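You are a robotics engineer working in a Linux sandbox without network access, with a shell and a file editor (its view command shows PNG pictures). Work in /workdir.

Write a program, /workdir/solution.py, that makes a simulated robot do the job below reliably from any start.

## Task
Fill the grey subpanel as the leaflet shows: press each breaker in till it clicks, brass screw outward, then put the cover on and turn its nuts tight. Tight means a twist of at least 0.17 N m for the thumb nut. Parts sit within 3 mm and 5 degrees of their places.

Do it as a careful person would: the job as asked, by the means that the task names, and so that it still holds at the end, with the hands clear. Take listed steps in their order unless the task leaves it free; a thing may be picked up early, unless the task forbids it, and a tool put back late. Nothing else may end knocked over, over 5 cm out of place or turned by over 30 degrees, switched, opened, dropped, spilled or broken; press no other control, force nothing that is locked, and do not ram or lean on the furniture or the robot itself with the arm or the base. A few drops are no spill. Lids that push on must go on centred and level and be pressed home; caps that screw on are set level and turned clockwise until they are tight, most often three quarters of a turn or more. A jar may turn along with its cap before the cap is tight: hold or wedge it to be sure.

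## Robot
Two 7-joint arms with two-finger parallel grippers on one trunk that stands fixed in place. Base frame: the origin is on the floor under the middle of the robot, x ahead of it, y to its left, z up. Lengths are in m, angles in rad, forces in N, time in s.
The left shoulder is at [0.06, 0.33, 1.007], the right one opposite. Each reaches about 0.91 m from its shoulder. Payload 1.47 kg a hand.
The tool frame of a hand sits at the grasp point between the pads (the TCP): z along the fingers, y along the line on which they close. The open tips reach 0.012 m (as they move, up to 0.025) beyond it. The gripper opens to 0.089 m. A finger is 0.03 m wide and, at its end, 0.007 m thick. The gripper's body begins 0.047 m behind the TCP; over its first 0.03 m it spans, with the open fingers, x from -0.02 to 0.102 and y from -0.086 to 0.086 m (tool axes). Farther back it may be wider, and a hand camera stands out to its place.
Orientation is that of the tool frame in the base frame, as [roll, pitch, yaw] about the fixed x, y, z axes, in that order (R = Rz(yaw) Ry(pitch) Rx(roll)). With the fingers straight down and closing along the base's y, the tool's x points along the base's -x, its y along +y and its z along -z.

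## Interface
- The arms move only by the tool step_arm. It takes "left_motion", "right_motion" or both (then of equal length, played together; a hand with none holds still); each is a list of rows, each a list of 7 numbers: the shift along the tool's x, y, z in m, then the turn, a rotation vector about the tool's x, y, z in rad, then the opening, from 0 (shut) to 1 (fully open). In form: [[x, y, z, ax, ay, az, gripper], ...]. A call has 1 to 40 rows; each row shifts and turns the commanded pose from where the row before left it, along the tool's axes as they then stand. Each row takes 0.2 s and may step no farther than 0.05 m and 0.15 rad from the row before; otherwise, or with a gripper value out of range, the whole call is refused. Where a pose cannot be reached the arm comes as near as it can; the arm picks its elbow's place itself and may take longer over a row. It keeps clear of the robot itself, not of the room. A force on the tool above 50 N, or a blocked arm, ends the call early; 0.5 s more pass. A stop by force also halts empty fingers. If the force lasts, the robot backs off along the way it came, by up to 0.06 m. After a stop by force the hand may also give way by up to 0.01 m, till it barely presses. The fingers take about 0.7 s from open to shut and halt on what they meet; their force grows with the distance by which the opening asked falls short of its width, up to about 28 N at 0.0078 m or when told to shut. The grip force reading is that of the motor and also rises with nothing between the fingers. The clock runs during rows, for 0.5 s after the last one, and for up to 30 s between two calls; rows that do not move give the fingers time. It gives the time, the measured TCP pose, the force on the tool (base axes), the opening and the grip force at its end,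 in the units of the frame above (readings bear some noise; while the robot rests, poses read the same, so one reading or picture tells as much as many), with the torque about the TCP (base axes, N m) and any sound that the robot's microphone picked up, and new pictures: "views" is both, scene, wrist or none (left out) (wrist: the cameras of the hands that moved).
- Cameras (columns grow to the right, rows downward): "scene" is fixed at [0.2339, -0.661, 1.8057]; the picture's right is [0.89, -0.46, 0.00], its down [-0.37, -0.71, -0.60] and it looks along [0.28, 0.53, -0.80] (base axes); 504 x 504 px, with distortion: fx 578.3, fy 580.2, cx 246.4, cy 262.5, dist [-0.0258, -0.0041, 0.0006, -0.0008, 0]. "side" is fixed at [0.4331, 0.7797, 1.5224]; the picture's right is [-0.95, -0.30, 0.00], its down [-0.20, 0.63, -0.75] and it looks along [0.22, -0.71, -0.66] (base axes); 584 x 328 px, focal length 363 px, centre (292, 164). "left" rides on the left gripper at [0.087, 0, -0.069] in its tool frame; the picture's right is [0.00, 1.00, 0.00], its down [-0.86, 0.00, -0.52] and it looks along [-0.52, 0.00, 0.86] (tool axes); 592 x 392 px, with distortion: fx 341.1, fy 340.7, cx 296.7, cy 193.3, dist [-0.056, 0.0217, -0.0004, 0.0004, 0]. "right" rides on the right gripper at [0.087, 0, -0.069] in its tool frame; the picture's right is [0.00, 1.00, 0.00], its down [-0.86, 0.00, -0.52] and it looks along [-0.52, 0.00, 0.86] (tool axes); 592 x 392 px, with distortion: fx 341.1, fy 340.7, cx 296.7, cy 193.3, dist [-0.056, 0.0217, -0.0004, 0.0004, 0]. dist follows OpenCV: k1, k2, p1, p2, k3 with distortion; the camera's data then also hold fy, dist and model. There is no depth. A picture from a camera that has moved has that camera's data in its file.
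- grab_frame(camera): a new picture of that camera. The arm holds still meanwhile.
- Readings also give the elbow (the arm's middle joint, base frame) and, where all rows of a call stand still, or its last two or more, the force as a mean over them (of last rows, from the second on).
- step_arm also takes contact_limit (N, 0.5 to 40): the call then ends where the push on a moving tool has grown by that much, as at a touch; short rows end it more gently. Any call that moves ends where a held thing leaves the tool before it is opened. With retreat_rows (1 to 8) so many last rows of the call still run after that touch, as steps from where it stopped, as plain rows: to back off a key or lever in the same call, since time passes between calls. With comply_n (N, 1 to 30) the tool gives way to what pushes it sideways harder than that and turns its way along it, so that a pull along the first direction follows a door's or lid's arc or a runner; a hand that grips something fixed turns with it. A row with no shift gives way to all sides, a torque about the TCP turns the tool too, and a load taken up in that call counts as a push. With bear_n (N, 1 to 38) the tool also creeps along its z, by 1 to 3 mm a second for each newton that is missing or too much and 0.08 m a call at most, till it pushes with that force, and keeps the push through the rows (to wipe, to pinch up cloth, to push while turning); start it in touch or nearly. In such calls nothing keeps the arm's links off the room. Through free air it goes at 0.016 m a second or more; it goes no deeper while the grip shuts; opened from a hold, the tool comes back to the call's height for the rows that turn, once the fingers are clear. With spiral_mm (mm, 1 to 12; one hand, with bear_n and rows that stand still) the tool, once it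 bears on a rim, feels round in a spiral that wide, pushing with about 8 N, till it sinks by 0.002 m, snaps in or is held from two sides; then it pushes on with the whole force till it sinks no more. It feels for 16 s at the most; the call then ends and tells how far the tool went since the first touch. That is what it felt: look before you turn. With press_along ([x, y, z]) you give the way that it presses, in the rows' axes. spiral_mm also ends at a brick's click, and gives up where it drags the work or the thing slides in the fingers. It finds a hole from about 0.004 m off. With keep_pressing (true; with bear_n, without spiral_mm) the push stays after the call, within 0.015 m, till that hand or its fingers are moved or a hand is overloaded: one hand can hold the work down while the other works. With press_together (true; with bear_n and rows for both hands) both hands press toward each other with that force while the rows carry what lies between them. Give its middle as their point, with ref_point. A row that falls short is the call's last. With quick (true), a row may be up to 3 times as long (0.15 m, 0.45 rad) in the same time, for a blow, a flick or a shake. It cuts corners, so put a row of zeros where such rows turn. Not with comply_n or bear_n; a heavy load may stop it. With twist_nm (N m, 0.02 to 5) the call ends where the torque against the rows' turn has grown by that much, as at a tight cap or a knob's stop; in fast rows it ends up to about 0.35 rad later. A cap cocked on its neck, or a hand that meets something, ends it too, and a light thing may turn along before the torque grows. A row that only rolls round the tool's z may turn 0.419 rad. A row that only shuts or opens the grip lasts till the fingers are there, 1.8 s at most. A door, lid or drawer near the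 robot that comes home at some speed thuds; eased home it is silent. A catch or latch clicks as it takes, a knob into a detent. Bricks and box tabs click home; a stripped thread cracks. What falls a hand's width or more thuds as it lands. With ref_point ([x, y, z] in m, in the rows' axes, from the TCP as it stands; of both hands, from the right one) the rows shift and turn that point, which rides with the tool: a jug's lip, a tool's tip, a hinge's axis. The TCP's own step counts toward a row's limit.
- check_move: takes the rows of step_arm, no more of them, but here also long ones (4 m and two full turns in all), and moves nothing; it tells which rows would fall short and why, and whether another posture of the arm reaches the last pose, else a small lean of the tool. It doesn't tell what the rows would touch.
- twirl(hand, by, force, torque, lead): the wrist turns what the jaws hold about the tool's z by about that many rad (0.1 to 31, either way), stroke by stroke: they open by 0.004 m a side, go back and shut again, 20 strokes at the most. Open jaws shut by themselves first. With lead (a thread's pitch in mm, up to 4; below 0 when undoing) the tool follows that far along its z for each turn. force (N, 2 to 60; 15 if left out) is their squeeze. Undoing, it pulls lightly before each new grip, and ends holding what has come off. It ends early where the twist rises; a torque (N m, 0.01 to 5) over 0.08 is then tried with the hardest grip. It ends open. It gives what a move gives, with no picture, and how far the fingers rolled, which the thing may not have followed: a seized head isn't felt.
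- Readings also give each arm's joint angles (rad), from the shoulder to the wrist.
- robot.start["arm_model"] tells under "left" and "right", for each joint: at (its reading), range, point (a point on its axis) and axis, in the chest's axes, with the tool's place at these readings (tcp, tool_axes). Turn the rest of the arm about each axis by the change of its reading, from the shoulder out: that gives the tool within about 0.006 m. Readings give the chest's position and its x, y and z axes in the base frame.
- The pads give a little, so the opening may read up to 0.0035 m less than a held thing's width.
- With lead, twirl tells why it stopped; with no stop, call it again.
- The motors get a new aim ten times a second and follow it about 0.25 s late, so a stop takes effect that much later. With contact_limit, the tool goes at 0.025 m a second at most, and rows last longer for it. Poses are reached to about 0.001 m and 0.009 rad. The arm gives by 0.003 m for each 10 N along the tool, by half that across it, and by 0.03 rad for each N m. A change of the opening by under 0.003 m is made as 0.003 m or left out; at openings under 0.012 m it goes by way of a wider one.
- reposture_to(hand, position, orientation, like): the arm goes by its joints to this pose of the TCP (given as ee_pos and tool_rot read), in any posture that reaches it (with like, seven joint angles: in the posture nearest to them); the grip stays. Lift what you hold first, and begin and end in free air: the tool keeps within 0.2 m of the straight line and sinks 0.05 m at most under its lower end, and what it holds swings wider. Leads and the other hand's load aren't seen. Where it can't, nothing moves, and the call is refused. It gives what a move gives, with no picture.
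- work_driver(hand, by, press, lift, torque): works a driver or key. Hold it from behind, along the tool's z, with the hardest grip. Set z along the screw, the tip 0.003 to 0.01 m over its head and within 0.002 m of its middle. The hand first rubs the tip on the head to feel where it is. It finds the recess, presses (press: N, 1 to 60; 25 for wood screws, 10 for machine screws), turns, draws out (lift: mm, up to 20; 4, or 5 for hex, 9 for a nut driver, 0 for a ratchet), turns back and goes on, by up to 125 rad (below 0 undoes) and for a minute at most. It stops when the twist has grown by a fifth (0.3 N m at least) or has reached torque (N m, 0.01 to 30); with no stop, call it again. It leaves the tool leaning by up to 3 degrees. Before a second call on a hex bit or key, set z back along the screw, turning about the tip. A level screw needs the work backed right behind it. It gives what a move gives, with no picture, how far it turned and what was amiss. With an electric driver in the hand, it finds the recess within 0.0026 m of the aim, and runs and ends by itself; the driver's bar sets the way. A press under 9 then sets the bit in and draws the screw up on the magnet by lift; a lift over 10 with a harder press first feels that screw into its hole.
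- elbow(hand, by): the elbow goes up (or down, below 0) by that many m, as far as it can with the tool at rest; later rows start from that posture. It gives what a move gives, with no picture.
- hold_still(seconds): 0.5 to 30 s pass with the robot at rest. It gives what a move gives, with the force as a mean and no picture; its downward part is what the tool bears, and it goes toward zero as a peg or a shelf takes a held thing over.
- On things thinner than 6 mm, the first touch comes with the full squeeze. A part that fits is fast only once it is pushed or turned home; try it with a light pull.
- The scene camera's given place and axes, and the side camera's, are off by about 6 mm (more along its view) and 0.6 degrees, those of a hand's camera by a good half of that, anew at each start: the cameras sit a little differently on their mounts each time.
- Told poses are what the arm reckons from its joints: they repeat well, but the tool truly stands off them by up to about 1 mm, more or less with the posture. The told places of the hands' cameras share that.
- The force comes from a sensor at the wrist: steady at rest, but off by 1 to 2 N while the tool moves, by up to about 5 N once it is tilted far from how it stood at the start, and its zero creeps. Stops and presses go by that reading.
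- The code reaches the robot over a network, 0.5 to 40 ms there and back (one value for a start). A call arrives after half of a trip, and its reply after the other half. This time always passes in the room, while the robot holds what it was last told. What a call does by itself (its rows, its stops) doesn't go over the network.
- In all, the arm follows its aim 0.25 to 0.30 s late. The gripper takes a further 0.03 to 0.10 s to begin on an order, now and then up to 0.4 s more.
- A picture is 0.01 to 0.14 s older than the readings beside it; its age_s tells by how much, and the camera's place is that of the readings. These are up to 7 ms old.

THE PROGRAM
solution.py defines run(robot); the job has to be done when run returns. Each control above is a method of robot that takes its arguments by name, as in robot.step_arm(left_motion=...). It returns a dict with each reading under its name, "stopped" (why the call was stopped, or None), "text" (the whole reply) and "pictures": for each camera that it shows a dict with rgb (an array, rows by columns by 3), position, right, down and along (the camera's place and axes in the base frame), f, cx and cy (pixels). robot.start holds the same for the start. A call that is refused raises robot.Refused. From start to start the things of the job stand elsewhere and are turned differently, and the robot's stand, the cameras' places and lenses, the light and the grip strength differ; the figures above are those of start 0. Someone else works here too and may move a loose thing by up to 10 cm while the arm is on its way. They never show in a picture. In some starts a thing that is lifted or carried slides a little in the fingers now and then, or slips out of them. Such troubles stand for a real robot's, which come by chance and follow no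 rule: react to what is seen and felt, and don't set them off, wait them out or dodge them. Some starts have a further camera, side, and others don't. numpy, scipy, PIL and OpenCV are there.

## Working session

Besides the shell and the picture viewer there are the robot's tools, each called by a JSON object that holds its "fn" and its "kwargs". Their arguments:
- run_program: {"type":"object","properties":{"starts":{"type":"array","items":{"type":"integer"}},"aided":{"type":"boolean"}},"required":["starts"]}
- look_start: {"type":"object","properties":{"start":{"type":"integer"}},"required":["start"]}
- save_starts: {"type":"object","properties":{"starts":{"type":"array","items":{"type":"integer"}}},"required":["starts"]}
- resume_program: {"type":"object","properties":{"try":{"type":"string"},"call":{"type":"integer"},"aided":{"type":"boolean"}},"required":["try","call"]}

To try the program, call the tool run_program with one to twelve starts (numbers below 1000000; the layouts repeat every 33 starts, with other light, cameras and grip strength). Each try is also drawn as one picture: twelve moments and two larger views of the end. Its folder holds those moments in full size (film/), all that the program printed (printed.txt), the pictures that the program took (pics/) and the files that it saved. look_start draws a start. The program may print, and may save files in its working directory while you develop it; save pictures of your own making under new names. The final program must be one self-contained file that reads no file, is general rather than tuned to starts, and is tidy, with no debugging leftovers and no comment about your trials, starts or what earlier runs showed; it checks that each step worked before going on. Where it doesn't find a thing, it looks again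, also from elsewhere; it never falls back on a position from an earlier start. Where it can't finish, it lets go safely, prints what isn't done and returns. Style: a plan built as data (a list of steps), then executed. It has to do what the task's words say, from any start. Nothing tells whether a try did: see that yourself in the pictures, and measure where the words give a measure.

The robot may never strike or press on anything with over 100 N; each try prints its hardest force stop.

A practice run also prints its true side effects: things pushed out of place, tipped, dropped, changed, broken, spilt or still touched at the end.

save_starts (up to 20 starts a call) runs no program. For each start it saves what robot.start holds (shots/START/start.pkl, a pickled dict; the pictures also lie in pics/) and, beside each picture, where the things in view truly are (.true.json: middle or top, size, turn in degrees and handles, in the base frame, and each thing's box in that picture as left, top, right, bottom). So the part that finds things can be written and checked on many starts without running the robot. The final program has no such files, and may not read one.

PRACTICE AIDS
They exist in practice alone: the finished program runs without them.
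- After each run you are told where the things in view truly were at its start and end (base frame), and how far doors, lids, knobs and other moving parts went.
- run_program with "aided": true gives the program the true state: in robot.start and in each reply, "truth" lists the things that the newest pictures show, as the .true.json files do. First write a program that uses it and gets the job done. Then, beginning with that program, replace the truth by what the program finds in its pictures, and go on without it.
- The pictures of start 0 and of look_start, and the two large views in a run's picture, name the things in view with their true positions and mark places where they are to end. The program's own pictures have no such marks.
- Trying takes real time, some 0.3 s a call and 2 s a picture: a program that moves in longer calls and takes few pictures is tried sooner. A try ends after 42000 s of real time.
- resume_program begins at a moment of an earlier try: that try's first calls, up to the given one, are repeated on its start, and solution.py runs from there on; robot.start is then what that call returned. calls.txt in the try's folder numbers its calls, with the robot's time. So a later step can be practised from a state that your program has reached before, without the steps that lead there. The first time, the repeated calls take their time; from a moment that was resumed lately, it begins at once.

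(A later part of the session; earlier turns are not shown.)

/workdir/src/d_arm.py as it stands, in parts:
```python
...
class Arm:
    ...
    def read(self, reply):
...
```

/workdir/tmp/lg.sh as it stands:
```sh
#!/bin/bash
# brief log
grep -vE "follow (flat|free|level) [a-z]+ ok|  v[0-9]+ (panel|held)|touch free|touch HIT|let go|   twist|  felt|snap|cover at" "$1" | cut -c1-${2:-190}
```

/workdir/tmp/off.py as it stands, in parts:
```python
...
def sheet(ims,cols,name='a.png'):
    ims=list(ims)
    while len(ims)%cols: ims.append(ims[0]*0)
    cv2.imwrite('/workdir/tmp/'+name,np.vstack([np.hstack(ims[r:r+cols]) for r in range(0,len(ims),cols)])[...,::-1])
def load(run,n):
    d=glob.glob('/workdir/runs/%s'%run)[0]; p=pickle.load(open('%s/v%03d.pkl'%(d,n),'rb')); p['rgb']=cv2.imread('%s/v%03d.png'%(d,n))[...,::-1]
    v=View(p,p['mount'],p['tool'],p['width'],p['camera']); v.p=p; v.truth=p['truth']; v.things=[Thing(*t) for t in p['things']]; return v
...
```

View /workdir/runs/022_start202/film.png

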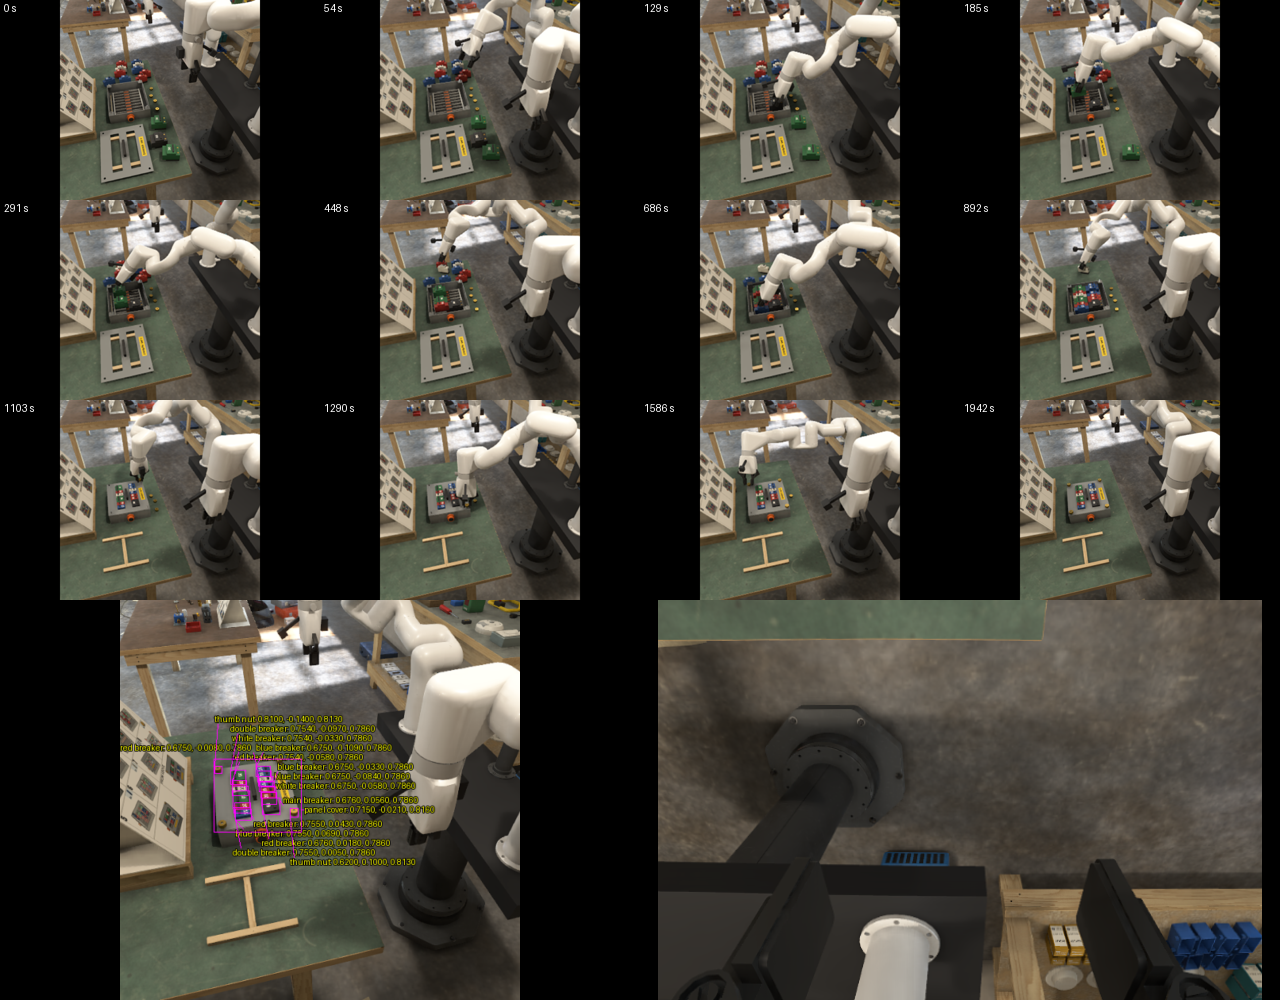

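{"fn": "run_program", "kwargs": {"starts": [200,201,203,204,205,206], "aided": true}}

```text
start 200: the program ran to its end; ended at 2655 s after 1025 calls; force stops 1, the hardest at 50 N; side effects: none; picture: runs/023_start200/film.png
truly, at the start (base frame, m): main breaker middle [0.595, 0.274, 0.776], turned -102.0 degrees; red breaker middle [0.818, -0.293, 0.775], turned -84.0 degrees; red breaker middle [0.804, -0.44, 0.775], turned -87.0 degrees; blue breaker middle [0.746, -0.205, 0.775], turned -78.0 degrees; white breaker middle [0.694, -0.413, 0.775], turned -67.0 degrees; blue breaker middle [0.713, -0.303, 0.775], turned -95.0 degrees; blue breaker middle [0.563, -0.308, 0.775], turned -111.0 degrees; blue breaker middle [0.592, -0.428, 0.775], turned -92.0 degrees; red breaker middle [0.597, -0.203, 0.775], turned -78.0 degrees; double breaker middle [0.578, 0.166, 0.776], turned -85.0 degrees; white breaker middle [0.572, -0.374, 0.775], turned -87.0 degrees; red breaker middle [0.595, -0.255, 0.775], turned -90.0 degrees; double breaker middle [0.594, 0.369, 0.776], turned -113.0 degrees; panel cover middle [0.77, 0.302, 0.767], turned -90.0 degrees; thumb nut middle [0.566, 0.09, 0.747], turned -100.0 degrees; thumb nut middle [0.532, -0.011, 0.747], turned -90.0 degrees
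truly, at the end (base frame, m): main breaker middle [0.676, 0.056, 0.786], turned -90.0 degrees; red breaker middle [0.676, 0.018, 0.786], turned -90.0 degrees; red breaker middle [0.675, -0.008, 0.786], turned -90.0 degrees; blue breaker middle [0.675, -0.084, 0.786], turned -90.0 degrees; white breaker middle [0.917, -0.348, 0.752], turned -134.0 degrees; blue breaker middle [0.675, -0.033, 0.786], turned -90.0 degrees; blue breaker middle [0.675, -0.109, 0.786], turned -90.0 degrees; blue breaker middle [0.755, 0.069, 0.786], turned 90.0 degrees; red breaker middle [0.755, 0.043, 0.786], turned 90.0 degrees; double breaker middle [0.754, -0.097, 0.786], turned 90.0 degrees; white breaker middle [0.754, -0.033, 0.786], turned 90.0 degrees; red breaker middle [0.754, -0.058, 0.786], turned 90.0 degrees; double breaker middle [0.755, 0.005, 0.786], turned 90.0 degrees; panel cover middle [0.77, 0.302, 0.767], turned -90.0 degrees; thumb nut middle [0.566, 0.09, 0.747], turned -100.0 degrees; thumb nut middle [0.532, -0.011, 0.747], turned -90.0 degrees
undone 6

start 201: the program ran to its end; ended at 3443 s after 1765 calls; force stops 0; side effects: none; picture: runs/023_start201/film.png
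truly, at the start (base frame, m): main breaker middle [0.586, 0.297, 0.776], turned -93.0 degrees; red breaker middle [0.702, -0.308, 0.775], turned -83.0 degrees; red breaker middle [0.829, -0.363, 0.775], turned -114.0 degrees; blue breaker middle [0.737, -0.194, 0.775], turned -102.0 degrees; white breaker middle [0.733, -0.407, 0.775], turned -59.0 degrees; blue breaker middle [0.714, -0.252, 0.775], turned -75.0 degrees; blue breaker middle [0.569, -0.305, 0.775], turned -93.0 degrees; blue breaker middle [0.619, -0.415, 0.775], turned -97.0 degrees; red breaker middle [0.564, -0.187, 0.775], turned -96.0 degrees; double breaker middle [0.582, 0.196, 0.776], turned -81.0 degrees; white breaker middle [0.562, -0.353, 0.775], turned -88.0 degrees; red breaker middle [0.619, -0.245, 0.775], turned -99.0 degrees; double breaker middle [0.586, 0.396, 0.776], turned -83.0 degrees; panel cover middle [0.77, 0.302, 0.767], turned -90.0 degrees; thumb nut middle [0.561, 0.071, 0.747], turned -114.0 degrees; thumb nut middle [0.549, 0.008, 0.747], turned -107.0 degrees
truly, at the end (base frame, m): main breaker middle [0.676, 0.056, 0.786], turned -90.0 degrees; red breaker middle [0.754, -0.058, 0.786], turned 90.0 degrees; red breaker middle [0.675, -0.008, 0.786], turned -90.0 degrees; blue breaker middle [0.675, -0.109, 0.786], turned -90.0 degrees; white breaker middle [0.754, -0.033, 0.786], turned 90.0 degrees; blue breaker middle [0.675, -0.084, 0.786], turned -90.0 degrees; blue breaker middle [0.755, 0.069, 0.786], turned 90.0 degrees; blue breaker middle [0.675, -0.033, 0.786], turned -90.0 degrees; red breaker middle [0.755, 0.043, 0.786], turned 90.0 degrees; double breaker middle [0.755, 0.005, 0.786], turned 90.0 degrees; white breaker middle [0.675, -0.058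, 0.786], turned -90.0 degrees; red breaker middle [0.676, 0.018, 0.786], turned -90.0 degrees; double breaker middle [0.754, -0.097, 0.786], turned 90.0 degrees; panel cover middle [0.716, -0.021, 0.816], turned -90.0 degrees; thumb nut middle [0.62, 0.1, 0.813], turned -130.0 degrees; thumb nut middle [0.81, 0.1, 0.813], turned 85.0 degrees
undone 0

start 203: the program ran to its end; ended at 2526 s after 1466 calls; force stops 0; side effects: none; picture: runs/023_start203/film.png
truly, at the start (base frame, m): main breaker middle [0.574, 0.269, 0.776], turned -91.0 degrees; red breaker middle [0.762, -0.315, 0.775], turned -106.0 degrees; red breaker middle [0.745, -0.419, 0.775], turned -72.0 degrees; blue breaker middle [0.806, -0.184, 0.775], turned -68.0 degrees; white breaker middle [0.705, -0.365, 0.775], turned -90.0 degrees; blue breaker middle [0.693, -0.213, 0.775], turned -82.0 degrees; blue breaker middle [0.587, -0.302, 0.775], turned -89.0 degrees; blue breaker middle [0.554, -0.43, 0.775], turned -90.0 degrees; red breaker middle [0.564, -0.203, 0.775], turned -95.0 degrees; double breaker middle [0.565, 0.195, 0.776], turned -89.0 degrees; white breaker middle [0.588, -0.365, 0.775], turned -68.0 degrees; red breaker middle [0.595, -0.255, 0.775], turned -90.0 degrees; double breaker middle [0.602, 0.344, 0.776], turned -77.0 degrees; panel cover middle [0.77, 0.302, 0.767], turned -90.0 degrees; thumb nut middle [0.549, 0.06, 0.747], turned -68.0 degrees; thumb nut middle [0.543, 0.007, 0.747], turned -78.0 degrees
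truly, at the end (base frame, m): main breaker middle [0.676, 0.056, 0.786], turned -90.0 degrees; red breaker middle [0.675, -0.008, 0.786], turned -90.0 degrees; red breaker middle [0.676, 0.018, 0.786], turned -90.0 degrees; blue breaker middle [0.675, -0.033, 0.786], turned -90.0 degrees; white breaker middle [0.675, -0.058, 0.786], turned -90.0 degrees; blue breaker middle [0.675, -0.109, 0.786], turned -90.0 degrees; blue breaker middle [0.675, -0.084, 0.786], turned -90.0 degrees; blue breaker middle [0.755, 0.069, 0.786], turned 90.0 degrees; red breaker middle [0.754, -0.058, 0.786], turned 90.0 degrees; double breaker middle [0.755, 0.005, 0.786], turned 90.0 degrees; white breaker middle [0.754, -0.033, 0.786], turned 90.0 degrees; red breaker middle [0.755, 0.043, 0.786], turned 90.0 degrees; double breaker middle [0.754, -0.097, 0.786], turned 90.0 degrees; panel cover middle [0.715, -0.02, 0.816], turned -90.0 degrees; thumb nut middle [0.81, 0.1, 0.813], turned 63.0 degrees; thumb nut middle [0.62, 0.1, 0.813], turned -79.0 degrees
undone 0

start 204: the program ran to its end; ended at 1995 s after 1279 calls; force stops 0; side effects: none; picture: runs/023_start204/film.png
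truly, at the start (base frame, m): main breaker middle [0.584, 0.29, 0.776], turned -84.0 degrees; red breaker middle [0.8, -0.336, 0.775], turned -70.0 degrees; red breaker middle [0.738, -0.423, 0.775], turned -79.0 degrees; blue breaker middle [0.743, -0.187, 0.775], turned -90.0 degrees; white breaker middle [0.705, -0.341, 0.775], turned -119.0 degrees; blue breaker middle [0.714, -0.236, 0.775], turned -97.0 degrees; blue breaker middle [0.592, -0.303, 0.775], turned -90.0 degrees; blue breaker middle [0.627, -0.436, 0.775], turned -90.0 degrees; red breaker middle [0.573, -0.181, 0.775], turned -112.0 degrees; double breaker middle [0.573, 0.197, 0.776], turned -121.0 degrees; white breaker middle [0.586, -0.384, 0.775], turned -89.0 degrees; red breaker middle [0.602, -0.251, 0.775], turned -97.0 degrees; double breaker middle [0.585, 0.407, 0.776], turned -77.0 degrees; panel cover middle [0.77, 0.302, 0.767], turned -90.0 degrees; thumb nut middle [0.532, 0.122, 0.747], turned -86.0 degrees; thumb nut middle [0.534, 0.046, 0.747], turned -87.0 degrees
truly, at the end (base frame, m): main breaker middle [0.676, 0.056, 0.786], turned -90.0 degrees; red breaker middle [0.676, 0.018, 0.786], turned -90.0 degrees; red breaker middle [0.675, -0.008, 0.786], turned -90.0 degrees; blue breaker middle [0.755, 0.069, 0.786], turned 90.0 degrees; white breaker middle [0.754, -0.033, 0.786], turned 90.0 degrees; blue breaker middle [0.675, -0.109, 0.786], turned -90.0 degrees; blue breaker middle [0.675, -0.084, 0.786], turned -90.0 degrees; blue breaker middle [0.675, -0.033, 0.786], turned -90.0 degrees; red breaker middle [0.755, 0.043, 0.786], turned 90.0 degrees; double breaker middle [0.755, 0.005, 0.786], turned 90.0 degrees; white breaker middle [0.675, -0.058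, 0.786], turned -90.0 degrees; red breaker middle [0.754, -0.058, 0.786], turned 90.0 degrees; double breaker middle [0.754, -0.097, 0.786], turned 90.0 degrees; panel cover middle [0.715, -0.02, 0.816], turned -90.0 degrees; thumb nut middle [0.81, 0.1, 0.813], turned -71.0 degrees; thumb nut middle [0.81, -0.14, 0.813], turned -145.0 degrees
undone 0

start 205: the program ran to its end; ended at 2032 s after 1263 calls; force stops 0; side effects: none; picture: runs/023_start205/film.png
truly, at the start (base frame, m): main breaker middle [0.603, 0.29, 0.776], turned -97.0 degrees; red breaker middle [0.713, -0.314, 0.775], turned -82.0 degrees; red breaker middle [0.757, -0.432, 0.775], turned -78.0 degrees; blue breaker middle [0.717, -0.192, 0.775], turned -89.0 degrees; white breaker middle [0.755, -0.366, 0.775], turned -85.0 degrees; blue breaker middle [0.757, -0.262, 0.775], turned -95.0 degrees; blue breaker middle [0.611, -0.302, 0.775], turned -81.0 degrees; blue breaker middle [0.657, -0.466, 0.775], turned -92.0 degrees; red breaker middle [0.596, -0.194, 0.775], turned -92.0 degrees; double breaker middle [0.581, 0.211, 0.776], turned -103.0 degrees; white breaker middle [0.607, -0.404, 0.775], turned -98.0 degrees; red breaker middle [0.61, -0.238, 0.775], turned -95.0 degrees; double breaker middle [0.58, 0.401, 0.776], turned -91.0 degrees; panel cover middle [0.77, 0.302, 0.767], turned -90.0 degrees; thumb nut middle [0.562, 0.064, 0.747], turned -69.0 degrees; thumb nut middle [0.536, -0.004, 0.747], turned -95.0 degrees
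truly, at the end (base frame, m): main breaker middle [0.676, 0.056, 0.786], turned -90.0 degrees; red breaker middle [0.754, -0.058, 0.786], turned 90.0 degrees; red breaker middle [0.755, 0.043, 0.786], turned 90.0 degrees; blue breaker middle [0.675, -0.033, 0.786], turned -90.0 degrees; white breaker middle [0.754, -0.033, 0.786], turned 90.0 degrees; blue breaker middle [0.755, 0.069, 0.786], turned 90.0 degrees; blue breaker middle [0.675, -0.084, 0.786], turned -90.0 degrees; blue breaker middle [0.675, -0.109, 0.786], turned -90.0 degrees; red breaker middle [0.676, 0.018, 0.786], turned -90.0 degrees; double breaker middle [0.755, 0.005, 0.786], turned 90.0 degrees; white breaker middle [0.675, -0.058, 0.786], turned -90.0 degrees; red breaker middle [0.675, -0.008, 0.786], turned -90.0 degrees; double breaker middle [0.754, -0.097, 0.786], turned 90.0 degrees; panel cover middle [0.716, -0.021, 0.816], turned -90.0 degrees; thumb nut middle [0.62, 0.1, 0.813], turned -88.0 degrees; thumb nut middle [0.62, -0.14, 0.813], turned -113.0 degrees
undone 0

start 206: the program ran to its end; ended at 1501 s after 646 calls; force stops 0; side effects: none; picture: runs/023_start206/film.png
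truly, at the start (base frame, m): main breaker middle [0.556, 0.285, 0.776], turned -91.0 degrees; red breaker middle [0.828, -0.227, 0.775], turned -57.0 degrees; red breaker middle [0.837, -0.324, 0.775], turned -119.0 degrees; blue breaker middle [0.718, -0.198, 0.775], turned -102.0 degrees; white breaker middle [0.729, -0.32, 0.775], turned -95.0 degrees; blue breaker middle [0.73, -0.263, 0.775], turned -95.0 degrees; blue breaker middle [0.585, -0.313, 0.775], turned -96.0 degrees; blue breaker middle [0.647, -0.464, 0.775], turned -83.0 degrees; red breaker middle [0.623, -0.198, 0.775], turned -73.0 degrees; double breaker middle [0.571, 0.18, 0.776], turned -79.0 degrees; white breaker middle [0.698, -0.418, 0.775], turned -90.0 degrees; red breaker middle [0.637, -0.255, 0.775], turned -93.0 degrees; double breaker middle [0.587, 0.4, 0.776], turned -52.0 degrees; panel cover middle [0.77, 0.302, 0.767], turned -90.0 degrees; thumb nut middle [0.553, 0.117, 0.747], turned -92.0 degrees; thumb nut middle [0.566, 0.003, 0.747], turned -106.0 degrees
truly, at the end (base frame, m): main breaker middle [0.676, 0.056, 0.786], turned -90.0 degrees; red breaker middle [0.799, -0.195, 0.752], turned -83.0 degrees; red breaker middle [0.675, -0.008, 0.786], turned -90.0 degrees; blue breaker middle [0.674, -0.195, 0.776], turned -84.0 degrees; white breaker middle [0.729, -0.32, 0.775], turned -95.0 degrees; blue breaker middle [0.685, -0.268, 0.776], turned -97.0 degrees; blue breaker middle [0.585, -0.313, 0.775], turned -96.0 degrees; blue breaker middle [0.647, -0.464, 0.775], turned -83.0 degrees; red breaker middle [0.754, -0.058, 0.786], turned 90.0 degrees; double breaker middle [0.754, -0.097, 0.786], turned 90.0 degrees; white breaker middle [0.698, -0.418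, 0.775], turned -90.0 degrees; red breaker middle [0.755, 0.043, 0.786], turned 90.0 degrees; double breaker middle [0.755, 0.005, 0.786], turned 90.0 degrees; panel cover middle [0.77, 0.302, 0.767], turned -90.0 degrees; thumb nut middle [0.553, 0.117, 0.747], turned -92.0 degrees; thumb nut middle [0.566, 0.003, 0.747], turned -106.0 degrees
undone 12
```

```bash
cd /workdir; sort -k3 -n tmp/mem.log | head -2; tail -qn1 runs/023_*/log.txt; tmp/lg.sh runs/023_start206/log.txt 170 | tail -n +4
```

```text
15:59:51 2015 1969 2.07
16:05:51 1980 2004 1.72
 2655 c1025 END ['press the white breaker into slot 6 of the near row'] 6 drift [0.3 0.6 1.4] real 4872 cpu 2077 rss 581
 3443 c1765 END [] 0 drift [0.3 0.5 1.4] real 5185 cpu 1023 rss 436
 2526 c1466 END [] 0 drift [0.3 0.6 1.4] real 3779 cpu 403 rss 366
 1995 c1279 END [] 0 drift [0.3 0.6 0.9] real 2999 cpu 254 rss 350
 2032 c1263 END [] 0 drift [0.3 0.5 1.1] real 3174 cpu 264 rss 351
 1501 c646 END ['press the red breaker into slot 3 of the near row'] 12 drift [0.3 0.5 1.2] real 2478 cpu 780 rss 614
   93 c38  calib [714.7 -20.8 740.2  -0.1   0.1   0. ] [ 3.1  3.1  2.5  0.3  0.1 -0.1] 0.86
   93 c38  middle 0.36
   93 c38 STEP find the parts real 138
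find the parts: not yet seen: {'main': 1, 'blue': 1}
  135 c43    REPOSTURE None left [ 107.   26. -129.  123.   21.   75.  -31.] > [ 15. -17. -25. 123.  -7.  72.  -7.]
  155 c54    REPOSTURE None right [ 103.   28. -127.  123.   23.   76.  -33.] > [ 15. -17. -25. 124.  -8.  72.  -6.]
find the parts: not yet seen: {'main': 1}
find the parts: not yet seen: {'main': 1}
find the parts: not yet seen: {'main': 1}
  336 c112    REPOSTURE None right [ 115.   22. -136.  123.   17.   73.  -27.] > [ 15. -17. -25. 124.  -7.  72.  -7.]
  343 c116 STEP press the main breaker into slot 1 of the near row real 965
  376 c118  HOP main [555.9 285.3 775.4] tilt 0 left final c1.3 w50/59 lean 25>25 wind 5>28 slack 328>143
  380 c120   v51 follow flat main FAILED [0. 0. 0. 0. 0. 0.] e0.24 c0.48 s0.38  truth[ 56.1 -10.3   0.6] tilt 0
  380 c120   forget main [555.9 285.3 775.4] truth[ 56.1 -10.3   0.6] tilt 0
press the main breaker into slot 1 of the near row: things do not lie as they did
  380 c120  RECOVER 1 v51
  394 c127   v54 found main [612.1 275.2 775.6] tilt 0 trust 0.81/0.6 truth[-0.1 -0.2  0.4] tilt 0 real 1050
  394 c127   forget main [612.1 275.2 775.6] truth[-0.1 -0.2  0.4] tilt 0
  431 c129    REPOSTURE None left [ -55.   22.   58.   91.  161.  -77. -175.] > [ 14. -17. -25. 124.  -7.  72.  -7.]
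  446 c135    REPOSTURE None left [  95.   34. -122.  122.   29.   79.  -38.] > [ 15. -17. -25. 124.  -8.  72.  -6.]
  450 c137   v57 found main [612.2 275.3 775.4] tilt 0 trust 0.86/0.6 truth[-0.2 -0.3  0.6] tilt 0 real 1123
  450 c137  recovered; missing {}
  450 c138  HOP main [612.2 275.3 775.4] tilt 0 left final c1.3 w50/59 lean 25>25 wind 4>28 slack 272>143
  532 c180 STEP press the double breaker into slot 3 of the far row real 1213
  532 c181  HOP double [586.7 401.1 775.3] tilt 0 left final c2.4 w50/59 lean 25>25 wind -154>29 slack 89>50
  548 c188    ! thud stopped in row 9 (left hand): the held thing left the tool; the commanded pose is now the measured one
press the double breaker into slot 3 of the far row: the double slipped from the fingers
  548 c188  RECOVER 1 v64
  549 c189   forget double [633.5 289.  876.4] truth[ -19.5   42.  -100.4] tilt 0
  555 c191    REPOSTURE None left [-59. -20.  40. 123.  13.  73. -25.] > [ 15. -17. -25. 124.  -7.  72.  -7.]
  569 c197    REPOSTURE None left [  25.   -1.  -19.  129.  168.   -9. -167.] > [ 14. -17. -24. 124.  -7.  72.  -7.]
  572 c199   v67 found double [614.1 331.5 775.2] tilt 0 trust 0.87/0.6 truth[-0.1 -0.5  0.8] tilt 0 real 1286
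  572 c199   forget double [614.1 331.5 775.2] truth[-0.1 -0.5  0.8] tilt 0
  617 c205    REPOSTURE None left [  -4.    2.    8.  132.  152.   -6. -149.] > [ 15. -17. -25. 123.  -7.  72.  -7.]
  621 c207   v70 found double [614.1 331.6 775.7] tilt 0 trust 0.85/0.6 truth[-0.1 -0.6  0.3] tilt 0 real 1355
  621 c207  recovered; missing {}
  621 c208  HOP double [614.1 331.6 775.7] tilt 0 left final c1.8 w50/59 lean 25>25 wind -127>29 slack 107>50
  704 c246 STEP press the double breaker into slot 7 of the far row real 1448
  704 c248  HOP double [570.7 180.5 775.1] tilt 0 left final c5.7 w50/59 lean 35>35 wind -158>38 slack 41>27
  774 c291 STEP press the red breaker into slot 2 of the far row real 1536
  774 c293  HOP red [ 637.  -255.1  776. ] tilt 0 right stage [ 654. -310.] tilt 0 c6.4 w25/34 lean 25>25 wind -13>98 slack 244>124
  805 c307  HOP red [ 654.  -309.7  775.6] tilt 0 right final c2.5 w25/34 lean 25>25 wind -103>-33 slack 114>31
  864 c352 STEP press the red breaker into slot 6 of the far row real 1661
  864 c354  HOP red [ 622.7 -198.2  776. ] tilt 0 right stage [ 648. -226.] tilt 0 c5.6 w25/34 lean 25>25 wind 5>103 slack 250>112
  895 c369  HOP red [ 648.1 -226.1  776. ] tilt 0 right final c1.7 w25/34 lean 20>20 wind -96>-24 slack 123>57
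  956 c418 STEP press the red breaker into slot 4 of the near row real 1797
  956 c419  HOP red [ 827.5 -227.8  775.9] tilt 0 right final c0.7 w25/34 lean 25>25 wind 29>-32 slack 43>120
  971 c429    !  stopped in row 5 (right hand): the held thing left the tool; the commanded pose is now the measured one
press the red breaker into slot 4 of the near row: the red slipped from the fingers
  971 c429  RECOVER 1 v101
  972 c430   forget red [ 804.1 -193.   875.8] truth[  -5.1   -2.  -123.8] tilt 90
  984 c436   v104 found red [ 798.1 -195.7  753. ] tilt 90 trust 0.76/0.6 truth[ 0.9  0.7 -1. ] tilt 90 real 1866
  984 c436   forget red [ 798.1 -195.7  753. ] truth[ 0.9  0.7 -1. ] tilt 90
 1026 c442   v107 found red [ 798.  -195.6  753. ] tilt 90 trust 0.73/0.6 truth[ 1.   0.6 -1. ] tilt 90 real 1927
 1026 c442  recovered; missing {}
 1026 c443  HOP red [ 836.5 -324.3  775.9] tilt 0 right final c0.7 w25/34 lean 25>25 wind -34>-32 slack 37>120
 1069 c454   v109 SLID red [-1.3 -0.4 -7.4 -0.   3.3  0.1] e0.86 c0.87 s0.22 tilt 3.3 truth[ 0.3  0.7 -0.5] tilt 3
 1099 c479 STEP press the red breaker into slot 3 of the near row real 2011
 1099 c480  HOP blue [ 717.8 -198.8  775.8] tilt 0 right stage [ 672. -196.] tilt 0 c23.7 w25/34 lean 25>25 wind -27>-7 slack 148>201
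 1128 c493  HOP blue [ 729.8 -263.7  775.8] tilt 0 right stage [ 684. -268.] tilt 0 c23.7 w25/34 lean 25>25 wind -13>-15 slack 153>198
 1145 c501   v118 SLID blue [ -2.1  -0.7 -19.6  -0.5   0.3  -0.4] e0.88 c0.84 s0.30 tilt 0.6 truth[-0.2  0.3 -0.1] tilt 2
press the red breaker into slot 3 of the near row: there is no way to take the red
 1155 c506  RECOVER 1 v119
 1174 c512    REPOSTURE None right [  95.   34. -122.  122.   29.   79.  -38.] > [ 15. -17. -25. 124.  -7.  72.  -6.]
 1177 c514  recovered; missing {}
press the red breaker into slot 3 of the near row: there is no way to take the red
 1177 c514  RECOVER 2 v122
 1197 c520    REPOSTURE None right [-32. -16.  17. 124.   5.  71. -17.] > [ 15. -17. -25. 124.  -7.  72.  -7.]
 1200 c522  recovered; missing {}
press the red breaker into slot 3 of the near row: there is no way to take the red
 1200 c522  RECOVER 3 v125
 1246 c545  recovered; missing {}
press the red breaker into slot 3 of the near row: there is no way to take the red
 1246 c545  RECOVER 4 v136
 1258 c547    REPOSTURE None left [ 134.   17. -151.  123.    9.   72.  -21.] > [ 15. -17. -25. 124.  -7.  72.  -6.]
 1268 c551    REPOSTURE None right [ 115.   22. -135.  123.   16.   74.  -27.] > [ 15. -17. -25. 123.  -7.  72.  -7.]
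 1275 c555  recovered; missing {}
press the red breaker into slot 3 of the near row: there is no way to take the red
 1275 c555  RECOVER 5 v139
 1295 c561    REPOSTURE None right [-146.   21.  139.  124.  -14.   73.   -0.] > [ 14. -17. -24. 124.  -7.  71.  -7.]
 1299 c563  recovered; missing {}
press the red breaker into slot 3 of the near row: there is no way to take the red
 1299 c563  RECOVER 6 v142
 1316 c569    REPOSTURE None right [-39. -16.  23. 123.   7.  72. -19.] > [ 15. -17. -25. 124.  -7.  72.  -6.]
 1348 c588  recovered; missing {}
press the red breaker into slot 3 of the near row: there is no way to take the red
 1348 c588  RECOVER 7 v153
 1370 c595  recovered; missing {}
press the red breaker into slot 3 of the near row: there is no way to take the red
 1370 c595  RECOVER 8 v156
 1388 c601  recovered; missing {}
press the red breaker into slot 3 of the near row: there is no way to take the red
 1388 c601  RECOVER 9 v159
 1408 c607    REPOSTURE None right [  94.   34. -122.  122.   29.   79.  -39.] > [ 15. -17. -25. 124.  -8.  72.  -6.]
 1440 c624    REPOSTURE None left [ 105.   26. -128.  123.   21.   75.  -32.] > [ 15. -17. -25. 123.  -7.  72.  -6.]
 1447 c628  recovered; missing {}
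press the red breaker into slot 3 of the near row: there is no way to take the red
 1447 c628  RECOVER 10 v170
 1467 c635    REPOSTURE None right [ -9. -15.  -4. 124.  -1.  71. -12.] > [ 15. -17. -25. 124.  -7.  72.  -7.]
 1471 c637  recovered; missing {}
press the red breaker into slot 3 of the near row: there is no way to take the red
 1471 c637  RECOVER 11 v173
 1490 c643    REPOSTURE None right [-37. -16.  22. 124.   6.  71. -18.] > [ 15. -17. -25. 123.  -7.  72.  -6.]
 1494 c645  recovered; missing {}
press the red breaker into slot 3 of the near row: there is no way to take the red
 1501 c646 END ['press the red breaker into slot 3 of the near row'] 12 drift [0.3 0.5 1.2] real 2478 cpu 780 rss 614
```

```bash
cd /workdir && tmp/lg.sh runs/023_start200/log.txt 150 | grep -v REPOSTURE | tail -n +4 | awk '/STEP|HOP/{a[n++%3]=$0; next} {for(i=(n>2?n-2:0);i<n;i++) print a[i%3]; n=0; print}' | head -130
```

```text
  100 c40  calib [715.  -20.7 738.9  -0.1   0.   -0.3] [-3.3 -1.1 -0.9  0.1  0.2  0.2] 0.90
  100 c40  middle -0.34
  185 c84 STEP press the double breaker into slot 3 of the far row real 458
  185 c85  HOP double [593.  368.2 776. ] tilt 0 left final c2.5 w50/59 lean 25>25 wind 157>29 slack 84>50
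  219 c106   v27 SLID double [-0.1  0.1 -4.1  0.   2.2  0.1] e0.97 c0.92 s0.30 tilt 2.3 truth[-0.   0.5  0.1] tilt 2
  433 c252  HOP red [ 594.7 -256.   774.9] tilt 0 right stage [ 618. -244.] tilt 0 c5.6 w25/34 lean 25>25 wind -10>-102 slack 287>147
  462 c266  HOP red [ 618.5 -243.5  774.8] tilt 0 right final c1.7 w25/34 lean 25>25 wind 100>-25 slack 150>74
  506 c296   forget red [754.7 -58.1 785.5] truth[-0.7 -0.9  1.5] tilt 0
press the red breaker into slot 6 of the far row: the red does not sit on its seat
  506 c296  RECOVER 1 v56
  520 c302   v59 found red [754.7 -59.2 785. ] tilt 0 trust 0.88/0.6 truth[-0.7  0.2  2. ] tilt 0 real 937
  520 c302   forget red [754.7 -59.2 785. ] truth[-0.7  0.2  2. ] tilt 0
  569 c310   v62 found red [754.5 -59.7 784.8] tilt 0 trust 0.82/0.6 truth[-0.5  0.7  2.2] tilt 0 real 1006
  569 c310  recovered; missing {}
  608 c320 STEP press the red breaker into slot 4 of the near row real 1037
  608 c321  HOP red [ 803.5 -440.3  774.4] tilt 0 right final c0.7 w25/34 lean 25>25 wind 13>-33 slack 74>119
  623 c329    !  stopped in row 4 (right hand): the held thing left the tool; the commanded pose is now the measured one
press the red breaker into slot 4 of the near row: the red slipped from the fingers
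  623 c329  RECOVER 1 v64
  624 c330   forget red [ 800.4 -425.7  874.9] truth[  5.6 -15.3 -98.9] tilt 0
  636 c336   v67 found red [ 805.3 -440.9  775. ] tilt 0 trust 0.85/0.6 truth[ 0.7 -0.1  1. ] tilt 0 real 1100
  636 c336   forget red [ 805.3 -440.9  775. ] truth[ 0.7 -0.1  1. ] tilt 0
  685 c344   v70 found red [ 805.5 -441.1  774.8] tilt 0 trust 0.84/0.6 truth[0.5 0.1 1.2] tilt 0 real 1166
  685 c344  recovered; missing {}
  761 c381 STEP press the red breaker into slot 3 of the near row real 1258
  761 c382  HOP red [ 818.9 -292.7  774.3] tilt 0 right final c2.2 w25/34 lean 30>30 wind 4>-35 slack 79>116
  778 c391   v78 SLID red [  0.7   0.2 -18.    0.1   0.2  -0. ] e0.94 c0.83 s0.30 tilt 0.2 truth[0.3 0.4 0.6] tilt 0
  806 c415 STEP press the blue breaker into slot 1 of the far row real 1323
  806 c417  HOP blue [ 592.9 -427.1  775.3] tilt 0 right stage [ 558. -136.] tilt 0 c5.9 w25/34 lean 25>25 wind 10>76 slack 285>227
  828 c426   v84 SLID blue [ 0.4 -0.7 -5.3 -1.5  0.1 -0.2] e0.94 c0.83 s0.29 tilt 1.4 truth[0.2 0.1 0.9] tilt 1
  946 c508 STEP press the blue breaker into slot 5 of the near row real 1522
  946 c509  HOP blue [ 711.9 -303.7  774.3] tilt 0 right final c2.0 w25/34 lean 30>30 wind -9>-31 slack 185>143
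  982 c533   forget blue [677.3 -35.7 791.3] truth[-0.3 -0.3  0.7] tilt 7
press the blue breaker into slot 5 of the near row: the blue does not sit on its seat
  982 c533  RECOVER 1 v102
  997 c539   v105 found blue [677.3 -35.7 790.7] tilt 7 trust 0.82/0.7 truth[-0.3 -0.3  1.3] tilt 7 real 1619
  997 c539   forget blue [677.3 -35.7 790.7] truth[-0.3 -0.3  1.3] tilt 7
 1046 c547   v108 found blue [677.3 -36.7 790.5] tilt 6 trust 0.80/0.7 truth[-0.3  0.7  1.5] tilt 7 real 1698
 1046 c547  recovered; missing {}
 1046 c549  HOP blue [677.3 -36.7 790.5] tilt 6 right final c5.9 w40/49 lean 24>20 wind 74>71 slack 53>72
 1089 c557    !  stopped in row 4 (right hand): the held thing left the tool; the commanded pose is now the measured one
press the blue breaker into slot 5 of the near row: the blue slipped from the fingers
 1089 c557  RECOVER 2 v109
 1090 c558   forget blue [678.3 -36.6 821.2] truth[ -3.3   3.6 -30.2] tilt 11
 1107 c567   v112 found blue [675.5 -32.9 789.6] tilt 11 trust 0.87/0.7 truth[-0.5 -0.1  1.4] tilt 11 real 1794
 1107 c567   forget blue [675.5 -32.9 789.6] truth[-0.5 -0.1  1.4] tilt 11
 1152 c573   v115 found blue [675.4 -33.  789.4] tilt 11 trust 0.85/0.7 truth[-0.4 -0.   1.6] tilt 11 real 1875
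 1152 c573  recovered; missing {}
 1278 c649 STEP press the white breaker into slot 5 of the far row real 2040
 1278 c650  HOP white [ 694.3 -415.   774.6] tilt 0 right final c4.4 w25/34 lean 15>15 wind -152>-25 slack 26>23
 1297 c659    ! thud stopped in row 7 (right hand): the held thing left the tool; the commanded pose is now the measured one
press the white breaker into slot 5 of the far row: the white slipped from the fingers
 1297 c659  RECOVER 1 v128
 1298 c660   forget white [ 704.3 -358.9  873.6] truth[-132.3  -15.1  -98.6] tilt 0
 1381 c687  recovered; missing {'white': 1}
 1439 c704  HOP white [ 595.4 -362.8  774.6] tilt 0 right final c1.8 w25/34 lean 20>20 wind -107>-26 slack 167>46
 1489 c739 STEP press the white breaker into slot 6 of the near row real 2428
press the white breaker into slot 6 of the near row: no white is to be seen
 1489 c739  RECOVER 1 v148
 1559 c765  recovered; missing {'white': 1}
press the white breaker into slot 6 of the near row: no white is to be seen
 1559 c765  RECOVER 2 v159
 1663 c790  recovered; missing {'white': 1}
press the white breaker into slot 6 of the near row: no white is to be seen
 1663 c790  RECOVER 3 v170
 1767 c815  recovered; missing {'white': 1}
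press the white breaker into slot 6 of the near row: no white is to be seen
 1767 c815  RECOVER 4 v181
 1875 c842  recovered; missing {'white': 1}
press the white breaker into slot 6 of the near row: no white is to be seen
 1875 c842  RECOVER 5 v192
 1968 c865  recovered; missing {'white': 1}
press the white breaker into slot 6 of the near row: no white is to be seen
 1968 c865  RECOVER 6 v203
 2069 c890  recovered; missing {'white': 1}
press the white breaker into slot 6 of the near row: no white is to be seen
 2069 c890  RECOVER 7 v214
 2167 c915   v225 found white [ 803.3 -127.9  828.5] tilt 140 trust 0.70/0.7 truth[-49.3  94.9 -42.5] tilt 0 real 3951
 2167 c915   forget white [ 803.3 -127.9  828.5] truth[-49.3  94.9 -42.5] tilt 0
 2214 c922  recovered; missing {'white': 1}
press the white breaker into slot 6 of the near row: no white is to be seen
 2214 c922  RECOVER 8 v228
 2320 c949  recovered; missing {'white': 1}
press the white breaker into slot 6 of the near row: no white is to be seen
 2320 c949  RECOVER 9 v239
 2418 c974  recovered; missing {'white': 1}
press the white breaker into slot 6 of the near row: no white is to be seen
 2418 c974  RECOVER 10 v250
 2518 c999  recovered; missing {'white': 1}
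press the white breaker into slot 6 of the near row: no white is to be seen
 2518 c999  RECOVER 11 v261
 2621 c1024  recovered; missing {'white': 1}
press the white breaker into slot 6 of the near row: no white is to be seen
 2655 c1025 END ['press the white breaker into slot 6 of the near row'] 6 drift [0.3 0.6 1.4] real 4872 cpu 2077 rss 581
```

```bash
cd /workdir && grep -n -B14 -A6 "c659 " runs/023_start200/log.txt | cut -c1-200 | head -40; grep -n "force" runs/023_start200/log.txt runs/023_start200/calls.txt runs/023_start200/printed.txt| cut -c1-250 | head; grep -n "   !" runs/023_start200/log.txt | grep -v snap | cut -c1-200; python - <<'E'
exec(open('/workdir/tmp/off.py').read())
V=[load('023_start200',n) for n in (128,129,130,131,132,133)]
sheet([v.rgb.astype(np.uint8) for v in V],3)
E
```

```text
340- 1263 c636   v125 panel [ 0.5 -0.5  0.2  0.   0.   0.1] e0.94
341- 1263 c636   let go seat [ 0.2 -0.3 28.4  0.  -0.2 -0. ] F [ 1.5  0.5 -0.7]
342- 1267 c639   v126 panel [ 0.2 -0.5  0.3  0.   0.   0. ] e0.91
343- 1267 c639   v126 follow free blue ok [-0.4  0.2  0.5 -0.1 -0.  -0.5] e0.92 c0.91 s0.37 seat[ 0.1 -0.1  0.4  0.1  0.  -0.5] truth[0.4 0.6 0.5] tilt 0
344- 1270 c641   v127 panel [ 0.5 -0.6  0.2 -0.1  0.   0.1] e0.92
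345- 1273 c643   touch HIT [0.2 0.4 7.3] F [0.9 0.1 1.7]  q [ 61  44 -48 101  56  33 -35]
346- 1273 c643   felt right -0.7
347- 1277 c648    ! snap 
348- 1277 c648   snap after F [ 0.5  0.4 24.8] now [-5.3 -0.6 32. ]
349- 1278 c649 STEP press the white breaker into slot 5 of the far row real 2040
350- 1278 c650  HOP white [ 694.3 -415.   774.6] tilt 0 right final c4.4 w25/34 lean 15>15 wind -152>-25 slack 26>23
351- 1287 c653   v128 follow flat white ok [ 0.8  1.2 -0.1  0.  -0.   0.2] e0.89 c0.94 s0.42  truth[-1.1  0.8  0.5] tilt 0
352- 1287 c653   v128 follow flat white ok [ 1.   0.9 -0.6  0.1  0.  -0.2] e0.95 c0.98 s0.34  truth[-0.9 -0.2  0.2] tilt 0
353- 1293 c656   touch free [-0.1 -0.3 -0.6] F [-0.9 -0.3 -0.5]  q [ 22  76 -72  52  56  95 131]
354: 1297 c659    ! thud stopped in row 7 (right hand): the held thing left the tool; the commanded pose is now the measured one
355-press the white breaker into slot 5 of the far row: the white slipped from the fingers
356: 1297 c659  RECOVER 1 v128
357- 1298 c660   forget white [ 704.3 -358.9  873.6] truth[-132.3  -15.1  -98.6] tilt 0
358- 1316 c666    REPOSTURE None right [  94.   34. -122.  122.   29.   79.  -39.] > [ 15. -17. -25. 124.  -8.  72.  -6.]
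359- 1372 c681    REPOSTURE None left [  98.   31. -124.  122.   26.   78.  -36.] > [ 15. -17. -25. 124.  -8.  72.  -6.]
360- 1381 c687   v139 follow flat white ok [-1.5 -0.1  0.8 -0.   0.   0.5] e0.83 c0.90 s1.13  truth[ 0.6 -0.1 -0.6] tilt 0
361- 1381 c687   v139 follow flat cover ok [-2.2  1.7  0.7 -0.1 -0.2  0.2] e0.92 c0.88 s2.10  truth[0.7 0.6 0.6] tilt 0
362- 1381 c687   v139 follow flat nut ok [-1.4  1.2 -0.5  0.  -0.   4.2] e0.85 c0.88 s1.13  truth[0.8 0.1 0.2] tilt 0
runs/023_start200/log.txt:389: 1488 c738    ! snap stopped in row 1 (right hand): the force on the tool passed its limit at 50 N (the readings are from after the
163:  623 c329    !  stopped in row 4 (right hand): the held thing left the tool; the commanded pose is now the measured one
298: 1089 c557    !  stopped in row 4 (right hand): the held thing left the tool; the commanded pose is now the measured one
354: 1297 c659    ! thud stopped in row 7 (right hand): the held thing left the tool; the commanded pose is now the measured one
```

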